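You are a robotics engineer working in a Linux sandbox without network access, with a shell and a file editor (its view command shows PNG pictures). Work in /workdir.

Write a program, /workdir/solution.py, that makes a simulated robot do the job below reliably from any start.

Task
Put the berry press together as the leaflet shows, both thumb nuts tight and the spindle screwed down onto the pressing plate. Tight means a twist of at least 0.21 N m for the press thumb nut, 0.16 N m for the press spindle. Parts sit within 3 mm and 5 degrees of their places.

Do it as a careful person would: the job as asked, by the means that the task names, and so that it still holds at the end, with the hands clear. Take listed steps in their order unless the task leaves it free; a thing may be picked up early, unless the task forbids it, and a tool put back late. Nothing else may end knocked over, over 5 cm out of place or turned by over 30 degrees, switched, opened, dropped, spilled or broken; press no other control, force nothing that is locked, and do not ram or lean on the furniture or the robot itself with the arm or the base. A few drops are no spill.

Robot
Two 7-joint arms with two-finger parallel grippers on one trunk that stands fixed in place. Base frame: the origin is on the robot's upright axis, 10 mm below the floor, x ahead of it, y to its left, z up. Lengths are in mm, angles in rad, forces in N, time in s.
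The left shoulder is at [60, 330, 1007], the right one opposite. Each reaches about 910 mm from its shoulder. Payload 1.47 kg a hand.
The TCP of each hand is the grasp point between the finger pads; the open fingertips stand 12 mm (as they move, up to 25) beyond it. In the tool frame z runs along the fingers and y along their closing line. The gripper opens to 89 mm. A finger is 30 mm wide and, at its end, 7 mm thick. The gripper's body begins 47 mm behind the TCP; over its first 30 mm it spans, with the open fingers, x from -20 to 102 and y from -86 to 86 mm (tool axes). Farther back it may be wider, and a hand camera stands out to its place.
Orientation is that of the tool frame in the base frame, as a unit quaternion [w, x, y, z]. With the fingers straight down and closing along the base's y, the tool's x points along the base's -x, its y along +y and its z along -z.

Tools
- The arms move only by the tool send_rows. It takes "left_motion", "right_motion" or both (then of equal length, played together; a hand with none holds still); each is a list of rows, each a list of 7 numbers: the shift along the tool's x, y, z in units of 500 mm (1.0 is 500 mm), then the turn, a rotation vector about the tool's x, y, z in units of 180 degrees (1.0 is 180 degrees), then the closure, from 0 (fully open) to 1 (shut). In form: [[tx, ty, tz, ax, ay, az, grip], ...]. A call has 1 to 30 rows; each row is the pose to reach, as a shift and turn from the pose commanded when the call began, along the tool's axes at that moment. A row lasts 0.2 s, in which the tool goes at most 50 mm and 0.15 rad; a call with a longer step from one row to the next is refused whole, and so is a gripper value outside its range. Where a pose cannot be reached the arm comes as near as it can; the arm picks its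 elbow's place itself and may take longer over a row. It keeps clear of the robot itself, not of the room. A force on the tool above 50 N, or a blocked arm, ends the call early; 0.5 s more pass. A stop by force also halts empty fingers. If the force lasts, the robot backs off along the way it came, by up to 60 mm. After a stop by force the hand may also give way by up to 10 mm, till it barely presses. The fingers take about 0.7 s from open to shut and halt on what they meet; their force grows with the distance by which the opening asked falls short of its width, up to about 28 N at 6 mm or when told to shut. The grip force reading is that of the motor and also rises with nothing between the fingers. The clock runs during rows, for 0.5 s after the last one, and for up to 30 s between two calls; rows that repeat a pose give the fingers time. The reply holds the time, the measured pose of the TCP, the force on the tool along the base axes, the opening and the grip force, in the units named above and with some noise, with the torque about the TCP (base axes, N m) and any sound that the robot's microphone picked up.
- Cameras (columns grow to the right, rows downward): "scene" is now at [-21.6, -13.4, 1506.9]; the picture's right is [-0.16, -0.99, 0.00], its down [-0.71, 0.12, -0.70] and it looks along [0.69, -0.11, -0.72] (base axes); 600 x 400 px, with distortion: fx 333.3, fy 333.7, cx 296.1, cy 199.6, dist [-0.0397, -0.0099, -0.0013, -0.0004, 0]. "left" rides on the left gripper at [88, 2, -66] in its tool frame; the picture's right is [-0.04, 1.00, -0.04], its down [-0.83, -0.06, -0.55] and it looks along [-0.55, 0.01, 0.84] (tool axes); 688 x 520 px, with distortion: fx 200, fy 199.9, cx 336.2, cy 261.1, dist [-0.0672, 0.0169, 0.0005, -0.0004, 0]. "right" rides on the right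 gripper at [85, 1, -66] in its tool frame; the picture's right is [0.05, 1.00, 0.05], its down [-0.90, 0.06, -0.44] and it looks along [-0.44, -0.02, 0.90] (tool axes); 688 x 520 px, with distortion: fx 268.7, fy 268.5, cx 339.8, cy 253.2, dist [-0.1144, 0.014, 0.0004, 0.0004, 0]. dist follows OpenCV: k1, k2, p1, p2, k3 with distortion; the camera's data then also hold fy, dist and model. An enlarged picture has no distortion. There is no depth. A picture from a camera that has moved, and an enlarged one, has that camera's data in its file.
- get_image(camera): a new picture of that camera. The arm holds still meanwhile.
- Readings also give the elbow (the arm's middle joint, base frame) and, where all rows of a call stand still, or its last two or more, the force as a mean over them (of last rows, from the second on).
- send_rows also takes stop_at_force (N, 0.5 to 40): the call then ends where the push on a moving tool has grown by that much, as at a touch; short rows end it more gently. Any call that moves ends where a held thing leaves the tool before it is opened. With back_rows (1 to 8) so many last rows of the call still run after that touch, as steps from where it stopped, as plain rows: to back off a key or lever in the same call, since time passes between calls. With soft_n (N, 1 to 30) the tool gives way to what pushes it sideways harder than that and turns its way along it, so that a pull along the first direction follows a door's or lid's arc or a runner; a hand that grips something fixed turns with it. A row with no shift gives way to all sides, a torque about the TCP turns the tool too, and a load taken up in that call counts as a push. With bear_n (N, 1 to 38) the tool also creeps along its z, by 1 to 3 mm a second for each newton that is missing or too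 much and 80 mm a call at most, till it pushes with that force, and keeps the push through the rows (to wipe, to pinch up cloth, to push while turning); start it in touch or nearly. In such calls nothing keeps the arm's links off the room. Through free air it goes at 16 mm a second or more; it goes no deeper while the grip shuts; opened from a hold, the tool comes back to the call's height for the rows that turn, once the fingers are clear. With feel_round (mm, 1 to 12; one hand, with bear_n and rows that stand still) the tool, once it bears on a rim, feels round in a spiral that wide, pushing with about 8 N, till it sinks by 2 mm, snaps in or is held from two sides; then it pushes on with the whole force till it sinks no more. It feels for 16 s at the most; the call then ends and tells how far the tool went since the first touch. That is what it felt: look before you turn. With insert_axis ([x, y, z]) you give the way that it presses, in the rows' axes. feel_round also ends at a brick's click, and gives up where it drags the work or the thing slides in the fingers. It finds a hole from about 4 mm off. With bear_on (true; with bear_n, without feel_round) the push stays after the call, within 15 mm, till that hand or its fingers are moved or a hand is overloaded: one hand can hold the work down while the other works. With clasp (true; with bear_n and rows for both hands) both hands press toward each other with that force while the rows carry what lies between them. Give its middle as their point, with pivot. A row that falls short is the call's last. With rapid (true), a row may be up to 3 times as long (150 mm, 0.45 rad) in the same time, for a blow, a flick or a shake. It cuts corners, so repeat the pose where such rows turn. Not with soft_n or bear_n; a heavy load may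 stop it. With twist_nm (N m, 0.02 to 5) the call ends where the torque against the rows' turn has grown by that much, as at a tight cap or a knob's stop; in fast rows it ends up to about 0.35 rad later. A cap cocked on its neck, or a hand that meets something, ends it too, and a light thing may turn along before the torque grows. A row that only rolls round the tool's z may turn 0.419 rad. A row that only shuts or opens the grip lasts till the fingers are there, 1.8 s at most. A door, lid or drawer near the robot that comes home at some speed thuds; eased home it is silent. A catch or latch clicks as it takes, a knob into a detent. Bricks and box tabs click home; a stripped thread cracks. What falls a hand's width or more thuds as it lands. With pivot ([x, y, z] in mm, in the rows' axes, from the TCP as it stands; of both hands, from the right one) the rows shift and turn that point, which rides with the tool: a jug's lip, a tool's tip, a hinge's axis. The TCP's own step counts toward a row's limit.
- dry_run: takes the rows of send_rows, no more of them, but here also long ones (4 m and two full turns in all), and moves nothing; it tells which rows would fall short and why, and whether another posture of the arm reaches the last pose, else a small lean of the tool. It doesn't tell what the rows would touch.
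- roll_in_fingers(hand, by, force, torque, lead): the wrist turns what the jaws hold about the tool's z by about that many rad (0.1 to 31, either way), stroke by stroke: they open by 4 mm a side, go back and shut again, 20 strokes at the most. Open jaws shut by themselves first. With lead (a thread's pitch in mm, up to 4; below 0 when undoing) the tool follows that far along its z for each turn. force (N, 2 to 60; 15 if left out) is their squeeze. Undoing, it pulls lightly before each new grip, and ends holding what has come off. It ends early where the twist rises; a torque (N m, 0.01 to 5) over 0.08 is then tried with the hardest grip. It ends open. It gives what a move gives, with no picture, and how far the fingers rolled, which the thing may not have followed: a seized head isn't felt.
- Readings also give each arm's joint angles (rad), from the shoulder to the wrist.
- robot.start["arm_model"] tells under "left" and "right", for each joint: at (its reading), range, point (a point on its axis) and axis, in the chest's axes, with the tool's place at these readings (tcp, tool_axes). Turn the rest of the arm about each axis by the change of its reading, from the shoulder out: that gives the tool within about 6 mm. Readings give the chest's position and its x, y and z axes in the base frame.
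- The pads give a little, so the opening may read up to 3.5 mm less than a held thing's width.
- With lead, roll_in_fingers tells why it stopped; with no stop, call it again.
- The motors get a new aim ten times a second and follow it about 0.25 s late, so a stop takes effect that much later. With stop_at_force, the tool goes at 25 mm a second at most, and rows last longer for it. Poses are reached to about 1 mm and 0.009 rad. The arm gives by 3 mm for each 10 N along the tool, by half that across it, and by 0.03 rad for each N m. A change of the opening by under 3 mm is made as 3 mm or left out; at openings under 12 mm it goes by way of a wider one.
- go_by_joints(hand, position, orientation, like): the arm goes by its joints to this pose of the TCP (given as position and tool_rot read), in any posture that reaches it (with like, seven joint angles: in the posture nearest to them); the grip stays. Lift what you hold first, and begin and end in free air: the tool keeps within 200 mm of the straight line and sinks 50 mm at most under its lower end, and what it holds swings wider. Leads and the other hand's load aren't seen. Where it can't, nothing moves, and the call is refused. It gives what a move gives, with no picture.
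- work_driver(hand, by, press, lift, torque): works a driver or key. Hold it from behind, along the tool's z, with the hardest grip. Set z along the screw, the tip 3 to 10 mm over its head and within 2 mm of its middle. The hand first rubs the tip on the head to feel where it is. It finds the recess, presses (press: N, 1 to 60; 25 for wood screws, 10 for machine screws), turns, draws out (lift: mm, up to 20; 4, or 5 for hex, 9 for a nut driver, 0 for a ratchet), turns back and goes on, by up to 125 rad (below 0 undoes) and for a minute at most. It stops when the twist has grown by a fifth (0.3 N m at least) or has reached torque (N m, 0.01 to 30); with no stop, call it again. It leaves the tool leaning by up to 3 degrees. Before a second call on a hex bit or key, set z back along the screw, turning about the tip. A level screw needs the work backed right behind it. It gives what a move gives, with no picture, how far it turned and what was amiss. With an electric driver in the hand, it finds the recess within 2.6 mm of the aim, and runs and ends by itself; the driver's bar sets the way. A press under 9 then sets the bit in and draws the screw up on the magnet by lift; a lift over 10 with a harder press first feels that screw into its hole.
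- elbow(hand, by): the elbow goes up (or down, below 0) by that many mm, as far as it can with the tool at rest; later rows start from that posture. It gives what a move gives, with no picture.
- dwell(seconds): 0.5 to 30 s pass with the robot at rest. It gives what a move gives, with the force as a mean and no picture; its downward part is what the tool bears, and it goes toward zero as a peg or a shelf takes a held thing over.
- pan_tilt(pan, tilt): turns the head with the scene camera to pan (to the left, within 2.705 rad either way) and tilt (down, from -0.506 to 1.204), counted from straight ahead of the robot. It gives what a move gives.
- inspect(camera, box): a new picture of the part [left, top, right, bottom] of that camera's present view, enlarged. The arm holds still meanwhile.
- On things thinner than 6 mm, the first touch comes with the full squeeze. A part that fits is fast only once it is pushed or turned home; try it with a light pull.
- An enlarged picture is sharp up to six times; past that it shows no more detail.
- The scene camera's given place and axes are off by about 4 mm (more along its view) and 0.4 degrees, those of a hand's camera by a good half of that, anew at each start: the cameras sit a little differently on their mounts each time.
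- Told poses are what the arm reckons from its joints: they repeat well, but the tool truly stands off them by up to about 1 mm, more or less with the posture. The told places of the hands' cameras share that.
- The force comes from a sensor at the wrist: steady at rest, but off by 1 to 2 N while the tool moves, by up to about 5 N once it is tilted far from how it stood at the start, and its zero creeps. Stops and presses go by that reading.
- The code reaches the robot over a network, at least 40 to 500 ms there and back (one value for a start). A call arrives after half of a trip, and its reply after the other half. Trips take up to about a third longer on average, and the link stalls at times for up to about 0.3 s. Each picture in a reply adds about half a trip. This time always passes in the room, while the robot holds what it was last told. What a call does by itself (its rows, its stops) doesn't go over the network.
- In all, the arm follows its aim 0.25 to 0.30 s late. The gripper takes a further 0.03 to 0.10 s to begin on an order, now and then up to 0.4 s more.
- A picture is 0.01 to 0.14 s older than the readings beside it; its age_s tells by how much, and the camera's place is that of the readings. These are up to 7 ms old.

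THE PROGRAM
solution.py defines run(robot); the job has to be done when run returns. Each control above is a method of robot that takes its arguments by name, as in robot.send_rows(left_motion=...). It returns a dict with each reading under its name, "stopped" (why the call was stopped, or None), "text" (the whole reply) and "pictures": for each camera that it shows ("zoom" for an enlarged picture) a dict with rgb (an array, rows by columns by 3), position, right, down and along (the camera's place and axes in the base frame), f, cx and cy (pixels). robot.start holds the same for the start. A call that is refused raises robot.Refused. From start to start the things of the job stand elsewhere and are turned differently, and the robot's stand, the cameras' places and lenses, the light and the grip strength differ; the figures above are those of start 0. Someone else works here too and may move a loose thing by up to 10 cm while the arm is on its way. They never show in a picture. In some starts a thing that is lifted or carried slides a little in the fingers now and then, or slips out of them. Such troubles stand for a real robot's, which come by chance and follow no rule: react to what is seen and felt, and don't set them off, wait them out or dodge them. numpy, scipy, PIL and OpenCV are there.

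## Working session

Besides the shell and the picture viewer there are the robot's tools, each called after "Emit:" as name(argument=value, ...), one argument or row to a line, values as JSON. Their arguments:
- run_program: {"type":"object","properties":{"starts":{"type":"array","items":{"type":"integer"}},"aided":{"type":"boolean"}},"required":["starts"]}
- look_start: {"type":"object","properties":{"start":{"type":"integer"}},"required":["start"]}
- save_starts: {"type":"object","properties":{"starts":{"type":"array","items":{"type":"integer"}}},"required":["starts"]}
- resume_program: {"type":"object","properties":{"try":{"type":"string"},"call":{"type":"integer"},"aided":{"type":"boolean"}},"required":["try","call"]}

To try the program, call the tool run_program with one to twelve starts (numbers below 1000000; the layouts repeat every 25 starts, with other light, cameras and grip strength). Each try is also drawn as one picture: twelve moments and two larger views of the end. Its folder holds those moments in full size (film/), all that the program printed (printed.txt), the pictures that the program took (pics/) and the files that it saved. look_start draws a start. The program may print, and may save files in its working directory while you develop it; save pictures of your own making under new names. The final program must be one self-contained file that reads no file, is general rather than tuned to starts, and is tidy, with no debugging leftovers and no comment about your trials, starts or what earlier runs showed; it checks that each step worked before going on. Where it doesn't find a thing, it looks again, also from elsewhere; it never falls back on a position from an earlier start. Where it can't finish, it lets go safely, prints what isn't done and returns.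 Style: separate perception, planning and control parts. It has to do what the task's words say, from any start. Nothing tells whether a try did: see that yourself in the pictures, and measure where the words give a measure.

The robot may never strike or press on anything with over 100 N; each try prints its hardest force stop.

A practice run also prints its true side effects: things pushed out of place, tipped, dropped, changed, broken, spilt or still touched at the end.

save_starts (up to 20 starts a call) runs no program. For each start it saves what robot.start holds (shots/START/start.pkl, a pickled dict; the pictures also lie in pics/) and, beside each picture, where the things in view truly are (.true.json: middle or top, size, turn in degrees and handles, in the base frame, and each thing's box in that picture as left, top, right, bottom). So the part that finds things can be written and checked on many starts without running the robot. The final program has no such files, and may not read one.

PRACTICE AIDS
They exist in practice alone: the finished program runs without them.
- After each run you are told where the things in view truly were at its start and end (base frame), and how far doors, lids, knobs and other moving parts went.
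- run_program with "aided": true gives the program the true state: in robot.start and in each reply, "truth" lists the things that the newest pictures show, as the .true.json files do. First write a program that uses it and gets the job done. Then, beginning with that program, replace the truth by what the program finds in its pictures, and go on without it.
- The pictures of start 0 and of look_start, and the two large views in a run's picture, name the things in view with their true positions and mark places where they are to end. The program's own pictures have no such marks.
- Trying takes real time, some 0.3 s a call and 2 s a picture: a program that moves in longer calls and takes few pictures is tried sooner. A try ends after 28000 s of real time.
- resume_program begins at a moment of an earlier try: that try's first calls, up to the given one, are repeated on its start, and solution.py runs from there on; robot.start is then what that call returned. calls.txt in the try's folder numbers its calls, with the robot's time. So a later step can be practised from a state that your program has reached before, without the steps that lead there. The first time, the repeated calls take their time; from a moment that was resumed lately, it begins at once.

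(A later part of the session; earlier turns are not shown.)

```bash
cd /workdir && wc -l src/*.py dev/*.py && cat build.sh
```

```text
   143 src/a_geometry.py
   279 src/b_shapes.py
   355 src/c_perception.py
   310 src/d_planning.py
   152 src/e_control.py
   292 src/f_job.py
    30 dev/armtest.py
   102 dev/base0.py
     8 dev/ed.py
    28 dev/m1.py
    13 dev/m2.py
    21 dev/m3.py
    42 dev/m4.py
    30 dev/m5.py
    28 dev/m6.py
    80 dev/meas.py
    17 dev/p1.py
    13 dev/p2.py
     7 dev/p3.py
    36 dev/p4.py
    77 dev/recorder.py
    28 dev/t1.py
    26 dev/t2.py
    23 dev/t3.py
    42 dev/t4.py
    14 dev/t5.py
    45 dev/t6.py
    37 dev/t7.py
    64 dev/t8.py
    35 dev/t9.py
    38 dev/tools.py
     8 dev/x_survey.py
  2423 total
#!/bin/sh
# build.sh [dev]  : dev adds the recorder
cd /workdir; cat src/*.py > core.py
if [ "$1" = dev ]; then cat core.py dev/recorder.py $2 > solution.py; else cp core.py solution.py; fi
python3 -c "import ast;ast.parse(open('solution.py').read())"; wc -l solution.py
```

```bash
cd /workdir && cat src/a_geometry.py src/b_shapes.py
```

```text
"""Puts the berry press together: staves, hoop, plate, beam, thumb nuts, spindle.

The file has six parts: geometry, the shapes of the things, perception, planning,
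control, and the job that uses them. Lengths are in mm, angles in rad, poses are
4 x 4 matrices in the base frame.
"""
import itertools

import cv2
import numpy as np
from scipy.optimize import linear_sum_assignment
from scipy.spatial import cKDTree
from scipy.spatial.transform import Rotation

# ======================================================================================
# Geometry
# ======================================================================================

X, Y, Z = np.eye(3)
DEG = np.pi / 180
HANDS = ("left", "right")


def norm(v):
    return np.linalg.norm(v, axis=-1)


def unit(v):
    return v / np.maximum(norm(v), 1e-12)[..., None]


def dot(a, b):
    return (a * b).sum(-1)


def wrap(angle):
    return (angle + np.pi) % (2 * np.pi) - np.pi


def heading(v):
    return np.arctan2(v[..., 1], v[..., 0])


def towards(angle):
    """The level unit vector(s) with this heading."""
    return np.stack([np.cos(angle), np.sin(angle), np.zeros_like(angle, float)], -1)


def shift(*offset):
    pose = np.eye(4)
    pose[:3, 3] = np.ravel(offset)
    return pose


def turn(rotation_vector):
    pose = np.eye(4)
    pose[:3, :3] = cv2.Rodrigues(np.asarray(rotation_vector, float))[0]
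    return pose


def frame(origin, z, x):
    """The pose with this z axis and with its x axis as near to x as can be."""
    pose = shift(origin)
    z = unit(np.asarray(z, float))
    y = unit(np.cross(z, x))
    pose[:3, :3] = np.column_stack([np.cross(y, z), y, z])
    return pose


def inverse(pose):
    return np.linalg.inv(pose)


def apply(pose, points):
    return points @ pose[:3, :3].T + pose[:3, 3]


def origin(pose):
    return pose[..., :3, 3]


def axis(pose, k):
    return pose[..., :3, k]


def rotation_vector(pose):
    return Rotation.from_matrix(pose[:3, :3]).as_rotvec()


def angle_between(a, b):
    return np.arccos(np.clip(dot(unit(a), unit(b)), -1, 1))


def swing(a, b):
    """The shortest rotation vector that takes direction a to direction b."""
    return unit(np.cross(a, b)) * angle_between(a, b)


class Prism:
    """A convex solid: an anticlockwise outline in the xy plane of a pose, from low to high."""

    def __init__(self, outline, low, high, pose=np.eye(4)):
        self.ring = np.column_stack([np.asarray(outline, float)[:, :2], np.zeros(len(outline))])
        self.low, self.high, self.pose = low, high, pose
        sides = unit(np.cross(np.roll(self.ring, -1, 0) - self.ring, Z))
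        self.normals = np.vstack([sides, Z, -Z]) @ pose[:3, :3].T
        self.offsets = np.r_[dot(sides, self.ring), high, -low] + self.normals @ origin(pose)
        self.corners = apply(pose, np.vstack([self.ring + Z * low, self.ring + Z * high]))

    def skin(self, step=5.0):
        """Points all over the surface."""
        def between(a, b):
            return np.linspace(a, b, int(np.linalg.norm(b - a) / step) + 2)

        rim = np.vstack([between(a, b)[:-1] for a, b in zip(self.ring, np.roll(self.ring, -1, 0))])
        low, high = self.ring.min(0), self.ring.max(0)
        cap = np.stack(np.meshgrid(between(low[0], high[0]), between(low[1], high[1]), 0), -1).reshape(-1, 3)
        layers = [rim + Z * z for z in between(self.low, self.high)] + [cap + Z * self.low, cap + Z * self.high]
        points = apply(self.pose, np.vstack(layers))
        return points[self.distance(points) < 0.01]

    def distance(self, points):
        """About how far the points are outside; negative inside."""
        return (points @ self.normals.T - self.offsets).max(-1)

    def hides(self, points, eye, grow):
        """Which points can't be seen from the eye, with the solid grown by so much."""
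        outside = points @ self.normals.T - self.offsets - grow
        rate = (eye - points) @ self.normals.T + 1e-9
        cross = -outside / rate
        enter = np.where(rate < 0, cross, 0).max(1, initial=0)
        leave = np.where(rate > 0, cross, 1).min(1, initial=1)
        return enter < leave


def box(xs, ys, zs, pose=np.eye(4)):
    (x0, x1), (y0, y1), (z0, z1) = sorted(xs), sorted(ys), sorted(zs)
    return Prism([(x0, y0), (x1, y0), (x1, y1), (x0, y1)], z0, z1, pose)


def drum(radius, low, high, pose=np.eye(4), sides=16):
    return Prism(radius * towards(np.arange(sides) * 2 * np.pi / sides), low, high, pose)



# ======================================================================================
# The shapes of the things, at their nominal size
# ======================================================================================

BOARD_TOP, RAIL_TOP, SOCKET_TOP = 12.0, 34.0, 47.0
GROOVES, SOCKET = (0.0, 45.0, 90.0, 135.0), (181.0, 112.5)
SLOT_RADIUS, SLOT_FLOOR, PAN_FLOOR, SPOUT = 59.7, 42.7, 61.6, (-117.0, 0.0, 40.0)
POST_RADIUS, POST_SHOULDER, POST_TOP = 105.0, 169.2, 202.5
SLOT_ANGLES = (22.5 + 45 * np.arange(8)) * DEG
STAVE_LENGTH, HOOP_HEIGHT, HOOP_DEPTH = 100.0, 19.3, 16.0
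BEAM_HEIGHT, BUSH_TOP, NUT_HEIGHT, PLATE_HEIGHT = 18.0, 24.0, 16.0, 100.3
KNOB_FOOT, KNOB_TOP, KNOB_RADIUS = 75.0, 95.0, 24.0


def line(a, b, step=6.0):
    """Samples (point, direction) of a straight edge."""
    a, b = np.array(a, float), np.array(b, float)
    count = max(1, round(norm(b - a) / step))
    points = a + (b - a) * ((np.arange(count) + 0.5) / count)[:, None]
    return np.hstack([points, np.tile(unit(b - a), (count, 1))])


def loop(outline, z, step=6.0):
    corners = [(x, y, z) for x, y, *_ in outline]
    return np.vstack([line(a, b, step) for a, b in zip(corners, corners[1:] + corners[:1])])


def oblong(xs, ys):
    return [(xs[0], ys[0]), (xs[1], ys[0]), (xs[1], ys[1]), (xs[0], ys[1])]


def octagon(apothem):
    return apothem / np.cos(22.5 * DEG) * towards(45 * DEG * np.arange(8))


def circle(radius, z, step=6.0, at=(0, 0)):
    out = towards(np.linspace(0, 2 * np.pi, round(2 * np.pi * radius / step), endpoint=False))
    return np.hstack([radius * out + (*at, z), np.cross(Z, out)])


class Shape:
    """A kind of thing in its own frame, whose origin is under its middle when it stands upright.

    edges are samples of its sharp edges; rods are its upright round parts, each given as
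    (x, y, radius, low, high, samples), whose outline depends on where they are seen from.
    """

    def __init__(self, edges, rods, solids, step=5.0):
        self.edges, self.solids = np.vstack(edges), solids
        self.rods = np.array([(x, y, z, radius) for x, y, radius, low, high, count in rods
                              for z in np.linspace(low, high, count)]).reshape(-1, 4)
        self.skin = np.vstack([solid.skin(step) for solid in solids])
        self.bounds = np.column_stack([self.skin.min(0), self.skin.max(0)])
        self.middle = self.bounds.mean(1)
        self.radius = norm(self.skin - self.middle).max()

    def outline(self, eye):
        """The edge samples that the thing doesn't itself hide from the eye."""
        centres, radii = self.rods[:, :3], self.rods[:, 3:]
        to_eye = (eye - centres) * (1, 1, 0)
        cosine = np.minimum(radii / norm(to_eye + 1e-9)[:, None], 1)
        front, side = unit(to_eye) * cosine, np.cross(Z, unit(to_eye)) * np.sqrt(1 - cosine**2)
        rims = np.vstack([centres + radii * (front + side), centres + radii * (front - side)])
        samples = np.vstack([self.edges, np.hstack([rims, np.tile(Z, (len(rims), 1))])])
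        hidden = np.any([solid.hides(samples[:, :3], eye, -0.5) for solid in self.solids], 0)
        end_on = abs(dot(unit(eye - samples[:, :3]), samples[:, 3:])) > 0.98
        return samples[~hidden & ~end_on]


def pan_shape():
    edges = [circle(89.9, 58.5, 10), circle(85.6, 58.5, 10), loop(octagon(52.7), PAN_FLOOR),
             loop(octagon(65.3), 58.7, 18), loop(octagon(70.5), 57.7, 18)]
    for out, side in itertools.product(towards(SLOT_ANGLES), (-1.15, 1.15)):
        edges.append(line(14 * out + side * np.cross(Z, out) + PAN_FLOOR * Z,
                          42 * out + side * np.cross(Z, out) + PAN_FLOOR * Z, 9))
    rods, solids = [], [drum(90, 30, 57.5), Prism(octagon(52.7), 55, PAN_FLOOR), box((-118, -88), (-12, 12), (32, 50))]
    for y in (-POST_RADIUS, POST_RADIUS):
        edges.append(circle(2.95, POST_TOP, 2.3, (0, y)))
        rods += [(0, y, 6.95, 75, 160, 10), (0, y, 3.8, 174, 198, 5)]
        solids += [box((-11, 11), (y * 0.84, y * 1.12), (32, 57.5)), drum(7, 55, POST_SHOULDER, shift(0, y, 0)),
                   drum(3.5, POST_SHOULDER, POST_TOP, shift(0, y, 0), 8)]
    return Shape(edges, rods, solids)


def rack_shape():
    """The board with grooves for the staves and a socket for the spindle; its origin is under the first groove."""
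    board = oblong((-25, 225), (-96.5, 153))
    edges = [loop(board, BOARD_TOP - 1, 10), circle(16, SOCKET_TOP, 5, SOCKET), circle(8, SOCKET_TOP, 4, SOCKET)]
    solids = [Prism(board, 0, BOARD_TOP - 0.5), drum(16, BOARD_TOP, SOCKET_TOP, shift(*SOCKET, 0))]
    for x, side in itertools.product(GROOVES, (-9, 9)):
        rail = oblong((x + side - 3, x + side + 3), (-72, 72))
        edges.append(loop(rail, RAIL_TOP, 16))
        solids.append(Prism(rail, BOARD_TOP, RAIL_TOP))
    return Shape(edges, [], solids)


def leaflet_shape():
    lean = turn(29 * DEG * Y)
    corners = apply(lean, np.array([(0, -213, 2), (0, 213, 2), (0, 213, 307), (0, -213, 307)], float))
    edges = [line(a, b, 12) for a, b in zip(corners, np.roll(corners, -1, 0))]
    return Shape(edges, [], [box((0, 4), (-213, 213), (2, 307), lean)], 12)


def stave_shape():
    section = oblong((-20, 20), (-5, 5))
    edges = [loop(oblong((-19.9, 19.9), (-4, 4)), z, 2.6) for z in (0, STAVE_LENGTH)]
    edges += [line((x, y, 5), (x, y, STAVE_LENGTH - 5), 9) for x, y in section]
    ends = Prism(oblong((-20, 20), (-4, 4)), 0, STAVE_LENGTH)
    return Shape(edges, [], [Prism(section, 3, STAVE_LENGTH - 3), ends])


def hoop_shape():
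    edges = [circle(73.6, HOOP_HEIGHT, 7), circle(55.6, HOOP_HEIGHT, 7)]
    piece = np.vstack([74 * towards(np.array([-15, 0, 15]) * DEG), 57.6 * towards(np.array([15, -15]) * DEG)])
    return Shape(edges, [], [Prism(piece, 0, HOOP_HEIGHT, turn(k * 30 * DEG * Z)) for k in range(12)])


def plate_shape():
    edges = [circle(51.7, 16), circle(51.7, 2, 12), circle(15.75, PLATE_HEIGHT, 3)]
    return Shape(edges, [(0, 0, 17.8, 25, 90, 10)], [drum(52, 0, 16, sides=24), drum(18, 16, PLATE_HEIGHT - 2)])


def beam_shape():
    bar = oblong((-16, 16), (-122, 122))
    edges = [loop(bar, BEAM_HEIGHT), loop(bar, 0, 12), circle(14.1, BUSH_TOP, 4), circle(9.05, BUSH_TOP, 4)]
    edges += [circle(4.5, BEAM_HEIGHT, 2.3, (0, y)) for y in (-POST_RADIUS, POST_RADIUS)]
    return Shape(edges, [], [Prism(bar, 0, BEAM_HEIGHT), drum(14, BEAM_HEIGHT, BUSH_TOP)])


def nut_shape():
    edges = [circle(14.8, NUT_HEIGHT, 3), circle(4.1, NUT_HEIGHT, 1.6), circle(14.8, 4, 4)]
    return Shape(edges, [(0, 0, 15, 7, 13, 2)], [drum(15, 4, NUT_HEIGHT), drum(7, 0, 4)])


def spindle_shape():
    angles = np.linspace(0, 2 * np.pi, 36, endpoint=False)
    lobes = (22.45 + 1.55 * np.cos(6 * angles))[:, None] * towards(angles)
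    edges = [loop(lobes, KNOB_FOOT), loop(lobes, 89), loop(0.87 * lobes, 92.2), circle(4.5, 0.5, 3)]
    rods = [(0, 0, 6.4, 14, 70, 15), (0, 0, 5.6, 3, 8, 2)] + [(x, y, 7, 78, 86, 2) for x, y, _ in 17 * towards(angles[::6])]
    knob = Prism(KNOB_RADIUS * towards(angles[::6]), KNOB_FOOT, 89)
    return Shape(edges, rods, [drum(5.6, 0, KNOB_FOOT), knob, drum(18.5, 89, 92.2)])


SHAPES = {"pan": pan_shape(), "rack": rack_shape(), "leaflet": leaflet_shape(), "stave": stave_shape(),
          "hoop": hoop_shape(), "plate": plate_shape(), "beam": beam_shape(), "nut": nut_shape(),
          "spindle": spindle_shape()}


class Thing:
    """A thing in the room: its kind, its pose, and its size as a share of the nominal one."""

    def __init__(self, kind, pose, size):
        self.kind, self.shape, self.pose, self.size = kind, SHAPES[kind], pose, size
        self.match = 0.0

    def at(self, pose):
        return Thing(self.kind, pose, self.size)

    def world(self, points):
        return apply(self.pose, self.size * np.asarray(points, float))

    def local(self, points):
        return (points - origin(self.pose)) @ self.pose[:3, :3] / self.size

    @property
    def middle(self):
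        return self.world(self.shape.middle)

    @property
    def skin(self):
        return self.world(self.shape.skin)

    def outline(self, eye):
        samples = self.shape.outline(self.local(eye))
        return self.world(samples[:, :3]), samples[:, 3:] @ self.pose[:3, :3].T

    def distance(self, points):
        local = self.local(points)
        return self.size * np.min([solid.distance(local) for solid in self.shape.solids], 0)

    def hides(self, points, eye):
        hidden = norm(np.cross(self.middle - points, unit(eye - points))) < self.size * self.shape.radius
        if hidden.any():
            near, eye = self.local(points[hidden]), self.local(eye)
            hidden[hidden] = np.any([solid.hides(near, eye, -0.3) for solid in self.shape.solids], 0)
        return hidden


class Seat:
    """A place on a base thing that takes another from above; the last so many mm of the way in are narrow."""

    def __init__(self, base, nominal, depth):
        self.base, self.nominal, self.depth = base, nominal, depth * base.size

    @property
    def pose(self):
        return self.base.pose @ shift(origin(self.nominal) * (self.base.size - 1)) @ self.nominal


class Scene:
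    """What is known of the table and of the things on it."""

    def __init__(self):
        self.things = []
        self.fitted = {}  # the things that are in their places in the press, with their poses in the pan's frame
        self.table, self.size = 740.0, 0.96
        self.table_edge = None

    def all(self, kind):
        return [thing for thing in self.things if thing.kind == kind]

    def one(self, kind):
        return self.all(kind)[0]

    def lacks(self, kind):
        """How many things of this kind are still to be found."""
        return {"stave": len(SLOT_ANGLES), "nut": 2}.get(kind, 1) - len(self.all(kind))

    def without(self, *things):
        return [thing for thing in self.things if thing not in things]

    def forget(self, *things):
        self.things = self.without(*things)
        self.fitted = {thing: pose for thing, pose in self.fitted.items() if thing in self.things}

    def note_fitted(self, thing):
        self.fitted[thing] = inverse(self.one("pan").pose) @ thing.pose

    def follow_pan(self):
        for thing, pose in self.fitted.items():
            thing.pose = self.one("pan").pose @ pose

    def seats(self, kind):
        """Where the leaflet puts the things of this kind; a nut and the spindle before they are screwed down."""
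        pan, basket_top = self.one("pan"), SLOT_FLOOR + STAVE_LENGTH
        if kind == "stave":
            slot = shift(SLOT_RADIUS, 0, SLOT_FLOOR) @ turn(np.pi / 2 * Z)
            return [Seat(pan, turn(angle * Z) @ slot, PAN_FLOOR - SLOT_FLOOR) for angle in SLOT_ANGLES]
        if kind == "nut":
            return [Seat(pan, shift(0, y, POST_TOP - 4.6), 4.6) for y in (-POST_RADIUS, POST_RADIUS)]
        if kind == "spindle":
            return [Seat(self.one("beam"), shift(0, 0, BUSH_TOP - 10.7), 10.7)]
        foot, rim = {"hoop": (basket_top - HOOP_DEPTH, basket_top), "beam": (POST_SHOULDER, POST_TOP),
                     "plate": (PAN_FLOOR, basket_top - HOOP_DEPTH + HOOP_HEIGHT)}[kind]
        return [Seat(pan, shift(0, 0, foot), rim - foot)]

    def free_seats(self, kind):
        taken = [thing.middle for thing in self.fitted if thing.kind == kind]
        return [seat for seat in self.seats(kind) if all(norm((origin(seat.pose) - middle)[:2]) > 12 for middle in taken)]

    def depth_on_table(self, points):
        """How far the points lie behind the table's front edge."""
        if self.table_edge is None:
            return np.full(np.shape(points)[:-1], np.inf)
        return dot(points - origin(self.table_edge), axis(self.table_edge, 0))


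SHOULDER = {"left": np.array([60.0, 330, 1007]), "right": np.array([60.0, -330, 1007])}
UPPER_ARM, FOREARM, FOREARM_BEND, WRIST_OFFSET, HAND_LENGTH = 297.7, 351.2, 12.75 * DEG, 76.0, 247.0
WIDEST = 89.0


def fingertips(gap):
    """How far the fingertips stand beyond the TCP at this opening."""
    return np.sqrt(55**2 - (gap / 2 - 9) ** 2) - 30


def hand_boxes(gap):
    """The hand as boxes ((x range), (y range), (z range)) in the tool frame."""
    face, tip = gap / 2, fingertips(gap)
    finger = [((-15, 15), (face, face + 7), (tip - 40, tip)), ((-9, 9), (face, face + 14), (tip - 40, tip - 8)),
              ((-14, 14), (face, face + 18), (-47, tip - 36)), ((-8, 8), (face, face + 32), (-60, tip - 46)),
              ((-8, 8), (face, 54 + 0.74 * face), (-88, tip - 59))]
    body = [((-23, 28), (-53, 53), (-75, -46)), ((-31, 33), (-53, 53), (-110, -75)), ((-38, 38), (-55, 55), (-185, -110)),
            ((-48, 48), (-48, 48), (-290, -185)), ((-56, -30), (-20, 20), (-132, -86))]
    camera = [((72, 109), (-15, 15), (-98, -63)), ((30, 80), (-6, 6), (-127, -88))]
    return np.array(finger + [(xs, (-ys[1], -ys[0]), zs) for xs, ys, zs in finger] + body + camera, float)
```

```bash
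cd /workdir && cat src/c_perception.py
```

```text
# ======================================================================================
# Perception: the things' edges are matched to the edges in several pictures
# ======================================================================================

DIRECTION_BINS = 16
SURE = {"pan": 0.45, "rack": 0.3, "leaflet": 0.3, "stave": 0.5, "hoop": 0.55, "plate": 0.48, "beam": 0.55, "nut": 0.48, "spindle": 0.4}


class Camera:
    """A camera's lens, its told place on its carrier, and how far that place is found to be off."""

    def __init__(self, name, picture, carrier):
        self.name, self.lens = name, picture
        self.mount = inverse(carrier) @ frame(picture["position"], picture["along"], picture["right"])
        self.error = np.zeros(6)
        self.doubt = np.repeat([5, 0.007] if name == "scene" else [2.5, 0.004], 3)

    def box_round(self, point, radius, carrier):
        """The part of the picture that shows all within this radius of the point."""
        seen = apply(inverse(carrier @ self.mount), point)
        ray = seen[:2] / max(seen[2], 1.0)
        k1, k2 = self.lens.get("dist", (0, 0))[:2]
        bend = 1 + k1 * min(ray @ ray, 2) + k2 * min(ray @ ray, 2) ** 2
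        size = np.array(self.lens["rgb"].shape[1::-1])
        half = size * np.clip(radius * self.lens["f"] / max(seen[2], 1.0) / size[1], 1 / 12, 1 / 2)
        middle = np.clip(ray * bend * self.lens["f"] + (self.lens["cx"], self.lens["cy"]), half, size - half)
        return [int(round(side)) for side in (*(middle - half), *(middle + half))]


class View:
    """An enlarged picture of a point, with the parts of the robot that may be in the way."""

    def __init__(self, camera, picture, point, robot_parts):
        self.camera, self.sway = camera, 1.5 if camera.name == "scene" else 0.5
        self.told = frame(picture["position"], picture["along"], picture["right"])
        self.robot_parts = [part for part in robot_parts if part.distance(origin(self.told)) > 12]
        self.focal, self.centre = picture["f"], np.array([picture["cx"], picture["cy"]]) - 0.5
        self.pixel = max(dot(point - origin(self.told), axis(self.told, 2)), 50) / self.focal
        opponent = np.float32([[0.58, 0.58, 0.58], [1.2, -1.2, 0], [0.55, 0.55, -1.1]])
        self.image = cv2.GaussianBlur(np.sqrt(picture["rgb"] * np.float32(255)) @ opponent.T, (0, 0), 0.9)
        slopes = [cv2.Sobel(self.image, -1, *order, scale=1 / 8) for order in ((1, 0), (0, 1))]
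        self.faint = max(1.5, 2.2 * float(np.median(norm(np.dstack(slopes)[::3, ::3]))))
        self.edge_maps = None

    @property
    def pose(self):
        return self.told @ shift(self.camera.error[:3]) @ turn(self.camera.error[3:])

    def project(self, points):
        seen = apply(inverse(self.pose), points)
        return seen[..., :2] * (self.focal / np.maximum(seen[..., 2:], 1)) + self.centre

    def frames(self, pixels):
        return ((pixels > 3) & (pixels < np.array(self.image.shape[1::-1]) - 4)).all(-1)

    def shows(self, points, things):
        """Which points are in the picture, and hidden neither by the robot nor by these things."""
        eye, shown = origin(self.pose), self.frames(self.project(points))
        for part in self.robot_parts:
            shown &= ~part.hides(points, eye, 0.8)
        for thing in things:
            shown &= ~thing.hides(points, eye)
        return shown

    def colours(self, points):
        pixels = self.project(points).astype(np.float32).reshape(-1, points.shape[-2], 2)
        return cv2.remap(self.image, pixels, None, cv2.INTER_LINEAR, borderMode=cv2.BORDER_REPLICATE).reshape(points.shape)

    def find_edges(self):
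        """One map for each direction: how clear an edge of that direction runs close to each pixel."""
        dx, dy = [cv2.Sobel(self.image, -1, *order, scale=1 / 8) for order in ((1, 0), (0, 1))]
        cosine, sine = [cv2.GaussianBlur(part, (0, 0), 0.8) for part in (dot(dy, dy) - dot(dx, dx), -2 * dot(dx, dy))]
        power, twice = cv2.cartToPolar(cosine, sine)
        crest = power / (cv2.dilate(power, np.ones((3, 3))) + 1e-6)
        clear = 255 * np.minimum(1.3 * crest, 1) * power / (power + self.faint**2)
        reach = int(np.clip(round(1.3 / self.pixel), 1, 5))
        disc = cv2.getStructuringElement(cv2.MORPH_ELLIPSE, (2 * reach + 1,) * 2)
        twice, steps = (twice * (255.9 / 2 / np.pi)).astype(np.uint8), np.arange(256) * 2 * np.pi / 256
        maps = []
        for k in range(DIRECTION_BINS):
            tuning = np.exp(-(wrap(steps - 2 * np.pi * k / DIRECTION_BINS) / (36 * DEG)) ** 4).astype(np.float32)
            maps.append(cv2.GaussianBlur(cv2.dilate((clear * tuning[twice]).astype(np.uint8), disc), (0, 0), 0.6 * reach))
        maps = np.array(maps, np.int16)
        return np.pad((maps - maps.sum(0, np.int16) // (2 * DIRECTION_BINS))[:, 3:-3, 3:-3], ((0, 0), (3, 3), (3, 3)))

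    def support(self, points, directions):
        """How clearly (0 to 1) the picture has an edge near each point and along its direction."""
        if self.edge_maps is None:
            self.edge_maps = self.find_edges()
        to_camera = inverse(self.pose).astype(np.float32)
        seen, along = apply(to_camera, np.float32(points)), np.float32(directions) @ to_camera[:3, :3].T
        depth = np.maximum(seen[..., 2], 1)
        u, v = seen[..., 0] / depth, seen[..., 1] / depth
        slope = np.arctan2(along[..., 1] - v * along[..., 2], along[..., 0] - u * along[..., 2])
        bins = np.rint(slope * (DIRECTION_BINS / np.pi)).astype(int) % DIRECTION_BINS
        columns = np.clip(u * self.focal + self.centre[0] + 0.5, 0, self.image.shape[1] - 1).astype(int)
        rows = np.clip(v * self.focal + self.centre[1] + 0.5, 0, self.image.shape[0] - 1).astype(int)
        return self.edge_maps[bins, rows, columns] / np.float32(255)

    def nearest_edges(self, points, directions, reach):
        """For each edge sample: the way across it, how far that way the picture has it, and how clearly."""
        across = unit(np.cross(directions, points - origin(self.pose)))
        step = self.pixel / 2
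        offsets = step * np.arange(-round(reach / step) - 3, round(reach / step) + 4)
        lines = points[:, None] + across[:, None] * offsets[:, None]
        profile = np.mean([self.colours(lines + k * self.pixel * directions[:, None]) for k in (-2, 0, 2)], 0)
        slope, offsets = norm(profile[:, 4:] - profile[:, :-4]) / 2, offsets[3:-3]
        peaks = slope[:, 1:-1] * (slope[:, 1:-1] >= slope[:, 2:]) * (slope[:, 1:-1] > slope[:, :-2])
        clear = peaks**2 / (peaks**2 + self.faint**2)
        best = np.argmax(clear * peaks**0.3 * np.exp(-((offsets / reach) ** 2)), 1)
        return across, offsets[best], clear[np.arange(len(best)), best]


class Play:
    """How far a thing may be from where it is thought to be: shifts, turns (degrees) and growth."""

    def __init__(self, shifts, turns, growth=0.0, axes=np.eye(4)):
        self.spread = np.r_[np.broadcast_to(shifts, 3), np.broadcast_to(turns, 3) * DEG, growth] + 1e-6
        self.axes = axes[:3, :3]


def resting_play(thing, spread):
    """The play of a thing at rest: one that stands squarely on something stays on it."""
    if thing.kind in ("pan", "rack", "stave") and abs(axis(thing.pose, 2)[2]) > np.cos(2 * DEG):
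        return Play((spread, spread, 0.1), (0.05, 0.05, spread))
    return Play(spread, spread)


def fit(views, plays, others, reaches=(4, 2.5, 1.5, 1.2), calibrate=False):
    """Moves the things (the keys of plays) onto their edges in the views, and notes how well each matches.

    Each view may be off a little as a whole; with calibrate, the cameras' errors are found too.
    """
    things = list(plays)
    cameras = list(dict.fromkeys(view.camera for view in views)) if calibrate else []
    spreads = {**{thing: plays[thing].spread for thing in things}, **{camera: camera.doubt for camera in cameras},
               **{view: np.full(3, view.sway) for view in views}}
    ends = np.cumsum([len(spread) for spread in spreads.values()])
    block = {key: slice(end - len(spread), end) for (key, spread), end in zip(spreads.items(), ends)}
    spread, state = np.concatenate(list(spreads.values())), np.zeros(ends[-1])
    for camera in cameras:
        state[block[camera]] = camera.error
    samples = {}
    for stage, reach in enumerate(reaches):
        rows, found = [], []
        for view, (number, thing) in itertools.product(views, enumerate(things)):
            eye, camera_axes = origin(view.pose), view.pose[:3, :3]
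            if stage in (0, len(reaches) - 2):
                points, directions = thing.outline(eye)
                shown = view.shows(points, [other for other in things + others if other is not thing])
                samples[view, thing] = thing.local(points[shown]), directions[shown] @ thing.pose[:3, :3]
            points, directions = samples[view, thing]
            if not len(points):
                continue
            points, directions, wide = thing.world(points), directions @ thing.pose[:3, :3].T, max(reach, 2.2 * view.pixel)
            across, offsets, clear = view.nearest_edges(points + state[block[view]], directions, wide)
            arms, axes, row = points - thing.middle, plays[thing].axes, np.zeros((len(points), len(state)))
            row[:, block[thing]] = np.column_stack([across @ axes, np.cross(arms, across) @ axes, dot(arms, across)])
            row[:, block[view]] = across
            if calibrate:
                row[:, block[view.camera]] = -np.hstack([across @ camera_axes, np.cross(points - eye, across) @ camera_axes])
            rows.append(row)
            found.append(np.column_stack([offsets, clear, np.full((len(row), 2), (wide / 2, number))]))
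        if not rows:
            break
        rows, (offsets, clear, scatter, owner) = np.vstack(rows) * spread, np.vstack(found).T
        misses = offsets
        for slack in (3, 2, 1.5, 1, 1, 1):
            weighted = rows.T * clear / (1 + (misses / scatter / slack) ** 2) ** 2 / (2 * scatter) ** 2
            step = np.linalg.solve(weighted @ rows + np.eye(len(state)), weighted @ offsets - state / spread)
            misses = offsets - rows @ step
        step *= spread
        state += step
        for camera in cameras:
            camera.error = state[block[camera]].copy()
        for number, thing in enumerate(things):
            move, axes, middle = step[block[thing]], plays[thing].axes, thing.middle
            thing.pose, thing.size = turn(axes @ move[3:6]) @ thing.pose, thing.size * (1 + move[6])
            thing.pose = shift(middle + axes @ move[:3] - thing.middle) @ thing.pose
            hits = (clear * np.exp(-((misses / scatter / 1.3) ** 2)))[owner == number]
            thing.match = hits.sum() / (len(hits) + 10)


def level_grid(centre, span, cell):
    """Points of a level square grid, so many cells either way from the centre."""
    steps = cell * np.arange(-span, span + 1)
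    return np.float32(centre + np.stack(np.meshgrid(steps, steps, 0, indexing="ij"), -1)[:, :, 0])


def summits(heights, count, apart=2):
    """The grid cells of the highest local maxima."""
    tops = np.argwhere(heights >= cv2.dilate(heights, np.ones((2 * apart + 1,) * 2)))
    return tops[np.argsort(-heights[tuple(tops.T)])[:count]]


def sweep(views, guesses, radius, cell=2.0):
    """Slides each guess over a level square round its place; yields places, those best borne out by edges first."""
    centre = guesses[0].middle * (1, 1, 0)
    extent = max(norm((guess.middle - centre)[:2]) + 1.2 * guess.size * guess.shape.radius for guess in guesses)
    span, border = round(radius / cell), int(extent / cell) + 2
    grid = level_grid(centre, span + border, cell)
    compass = np.array([direction * np.cos(rise) + Z * np.sin(rise) for rise, number in ((0, 32), (0.35, 24), (0.9, 10))
                        for direction in towards(np.arange(number) * 2 * np.pi / number)][16:] + [Z])
    eye = np.mean([origin(view.pose) for view in views], 0)
    layers, peaks = {}, []
    for guess in guesses:
        points, directions = [part[:: len(part) // 160 + 1] for part in guess.outline(eye)]
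        cells = np.rint((points - centre) / (cell, cell, 1.5 * cell)).astype(int) + (border, border, 0)
        total = np.zeros((2 * span + 1,) * 2, np.int16)
        for (i, j, level), way in zip(cells.tolist(), abs(directions @ compass.T).argmax(1).tolist()):
            if (level, way) not in layers:
                layer = np.mean([view.support(grid + 1.5 * cell * level * Z, compass[way]) for view in views], 0)
                layers[level, way] = (120 * layer).astype(np.int8)
            total += layers[level, way][i : i + 2 * span + 1, j : j + 2 * span + 1]
        peaks += [(total[i, j] / len(points), guess, (i - span, j - span, 0)) for i, j in summits(total, 40)]
    peaks.sort(key=lambda peak: -peak[0])
    return distinct(guess.at(shift(cell * np.array(cells)) @ guess.pose) for _, guess, cells in peaks[:500])


def distinct(things):
    """Yields those of the things that aren't nearly the same as an earlier one."""
    kept = np.empty((0, 12))
    for thing in things:
        marks = np.r_[thing.middle / 4.5, thing.pose[:3, :3].ravel() / 0.3]
        if (abs(kept - marks).max(1) > 1).all():
            kept = np.vstack([kept, marks])
            yield thing


def first(count, things):
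    return list(itertools.islice(things, count))


def by_match(things):
    return sorted(things, key=lambda thing: -thing.match)


def attitudes(kind):
    """The ways that a thing may lie about: (height of its middle, rotation, headings to try)."""
    def headings(span, step):
        return np.arange(-span / 2, span / 2, step) * DEG

    upright, middle = np.eye(4), SHAPES[kind].middle[2]
    if kind in ("rack", "leaflet"):
        return [(middle, upright, headings(90, 1.5))]
    if kind == "stave":
        return [(middle + floor, upright, headings(180, 7.5)) for floor in (0, BOARD_TOP)]
    if kind == "beam":
        lies = [(0, 0), (12, 0), (24, 0), (19, 3.5), (19, -3.5)]
        return [(middle + floor, turn(slope * DEG * X), headings(180, 2)) for floor, slope in lies]
    if kind == "spindle":
        lies = [(15, 76), (23, 66.5), (19, 86), (27, 76)]
        return [(height, turn(tilt * DEG * Y) @ turn(15 * DEG * Z), headings(360, 5)) for height, tilt in lies] + [
            (middle + BOARD_TOP, upright, headings(60, 15))]
    lies = [(middle + floor, upright, [0.0]) for floor in (0, 6, BOARD_TOP)]
    if kind == "nut":
        lies += [(middle + RAIL_TOP, upright, [0.0])] + [(10.2 + floor, turn(25 * DEG * Y), headings(360, 30)) for floor in (0, BOARD_TOP)]
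    return lies


def dark_spots(views, scene, centre, radius):
    """Where all views show something as dark and as large as the spindle's knob, lying or standing."""
    spots = []
    for height in (28, 92):
        grid = level_grid((*centre[:2], scene.table + height), round(radius / 4), 4)
        shown = np.array([view.shows(grid.reshape(-1, 3), scene.things).reshape(grid.shape[:2]) for view in views])
        light = np.array([abs(view.colours(grid)) @ (1, 2, 2) / np.median(view.image[::4, ::4, 0]) for view in views])
        seen = (shown.sum(0) >= min(2, len(views))) & (scene.depth_on_table(grid) > 0)
        dark = cv2.GaussianBlur(seen * np.maximum(1 - (light * shown).max(0), 0), (0, 0), 2.5)
        spots += [(dark[i, j], grid[i, j]) for i, j in summits(dark, 2, 8)]
    return [spot for darkness, spot in sorted(spots, key=lambda spot: -spot[0])[:3] if darkness > 0.1]


def search(views, scene, kind, centre, radius, count=1):
    """Up to so many things of this kind that the views show round the centre, the best matches first."""
    def candidates(spot, anchor, reach):
        guesses = []
        for height, rotation, headings in attitudes(kind):
            for angle in headings:
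                guess = Thing(kind, turn(angle * Z) @ rotation, 1.0 if kind == "leaflet" else scene.size)
                offset = (*(spot - guess.world(anchor))[:2], scene.table + guess.size * height - guess.middle[2])
                guesses.append(guess.at(shift(offset) @ guess.pose))
        return sweep(views, guesses, reach, max(2.0, 2 * min(view.pixel for view in views)))

    if kind == "spindle":
        found = [guess for spot in dark_spots(views, scene, centre, radius + 30) for guess in first(4, candidates(spot, 83 * Z, 16))]
        return best_fits(views, scene, (guess.at(guess.pose @ turn(roll * DEG * Z)) for guess in found for roll in (0, 20, 40)), 1)
    return best_fits(views, scene, candidates(centre, SHAPES[kind].middle, radius), count)


def best_fits(views, scene, guesses, count):
    """Fits the guesses, a dozen at a time, and gives the best that are on the table and in nothing else's place."""
    kept, others = [], [thing for thing in scene.things if thing.kind != "leaflet"]

    def possible(thing, slack):
        return (scene.depth_on_table(thing.middle) > 0 and thing.skin[:, 2].min() > scene.table - 2 * slack
                and overlap(thing, others + kept) < slack)

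    doubtful, misses = [], 0
    while len(kept) < count and misses < 2:
        batch, known = first(12, (guess for guess in guesses if possible(guess, 4.5))), len(kept)
        for guess in batch:
            fit(views, {guess: resting_play(guess, 4) if len(views) > 1 else Play((6, 6, 0), (0, 0, 4))}, others + kept)
        for guess in by_match(batch):
            if len(kept) < count and possible(guess, 3):
                (kept if guess.match > SURE[guess.kind] else doubtful).append(guess)
        misses += len(kept) == known
    return (by_match(kept) + by_match(doubtful)[:1])[:count]


def overlap(thing, others):
    """How deep the thing and any of the others reach into each other; negative if they are apart."""
    depth, cores = -10.0, thing.world([solid.corners.mean(0) for solid in thing.shape.solids])
    for other in others:
        if norm(thing.middle - other.middle) < thing.shape.radius + other.shape.radius + 10:
            near = other.skin[norm(other.skin - thing.middle) < thing.shape.radius]
            depth = max(depth, -np.r_[other.distance(np.vstack([thing.skin, cores])), thing.distance(near)].min())
    return depth


def glimpse_pan(view, scene, centre):
    """The likeliest pans in one view, taking the table to be about as high as tables are."""
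    guesses = [Thing("pan", shift(*centre[:2], scene.table) @ turn(angle * DEG * Z), size)
               for angle in range(-48, 49, 3) for size in np.arange(0.89, 1.06, 0.025)]
    found = first(8, sweep([view], guesses, 220, 2.5))
    for guess in found:
        fit([view], {guess: Play((5, 5, 0), (0, 0, 4), 0.02)}, [])
    return first(2, distinct(by_match(found)))


def size_up_pan(views, rough):
    """The pan's height, size and place from several views, given roughly where it is."""
    guesses = [Thing("pan", shift(rise * Z) @ rough.pose @ turn(angle * DEG * Z), rough.size * growth)
               for rise in range(-30, 31, 3) for angle in (-2, 0, 2) for growth in (0.975, 1, 1.025)]
    found = first(4, sweep(views, guesses, 50))
    for guess in found:
        fit(views, {guess: Play(4, (0.1, 0.1, 3), 0.02)}, [], (4, 3, 2, 1.5, 1.2))
    return by_match(found)[0]


def find_table_edge(views, scene):
    """The table's front edge as a pose whose x points onto the table: the first long edge before the rack."""
    rack = scene.one("rack")
    start = rack.world((-25, -96.5, 0))
    angles, gaps = heading(axis(rack.pose, 0)) + np.arange(-16, 16, 0.25) * DEG, np.arange(4.0, 130)
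    ahead, along = towards(angles)[:, None, None], towards(angles + np.pi / 2)[:, None, None]
    points = start - gaps[:, None, None] * ahead - np.arange(10.0, 330, 5)[:, None] * along
    borne = np.mean([view.support(points, along).mean(-1) for view in views], 0)
    best = borne.max(0)
    nearest = np.argmax(best > 0.8 * best.max())
    nearest += np.argmax(best[nearest : nearest + 6])
    angle = angles[borne[:, nearest].argmax()]
    return shift(start - gaps[nearest] * towards(angle)) @ turn(angle * Z), best[nearest]
```

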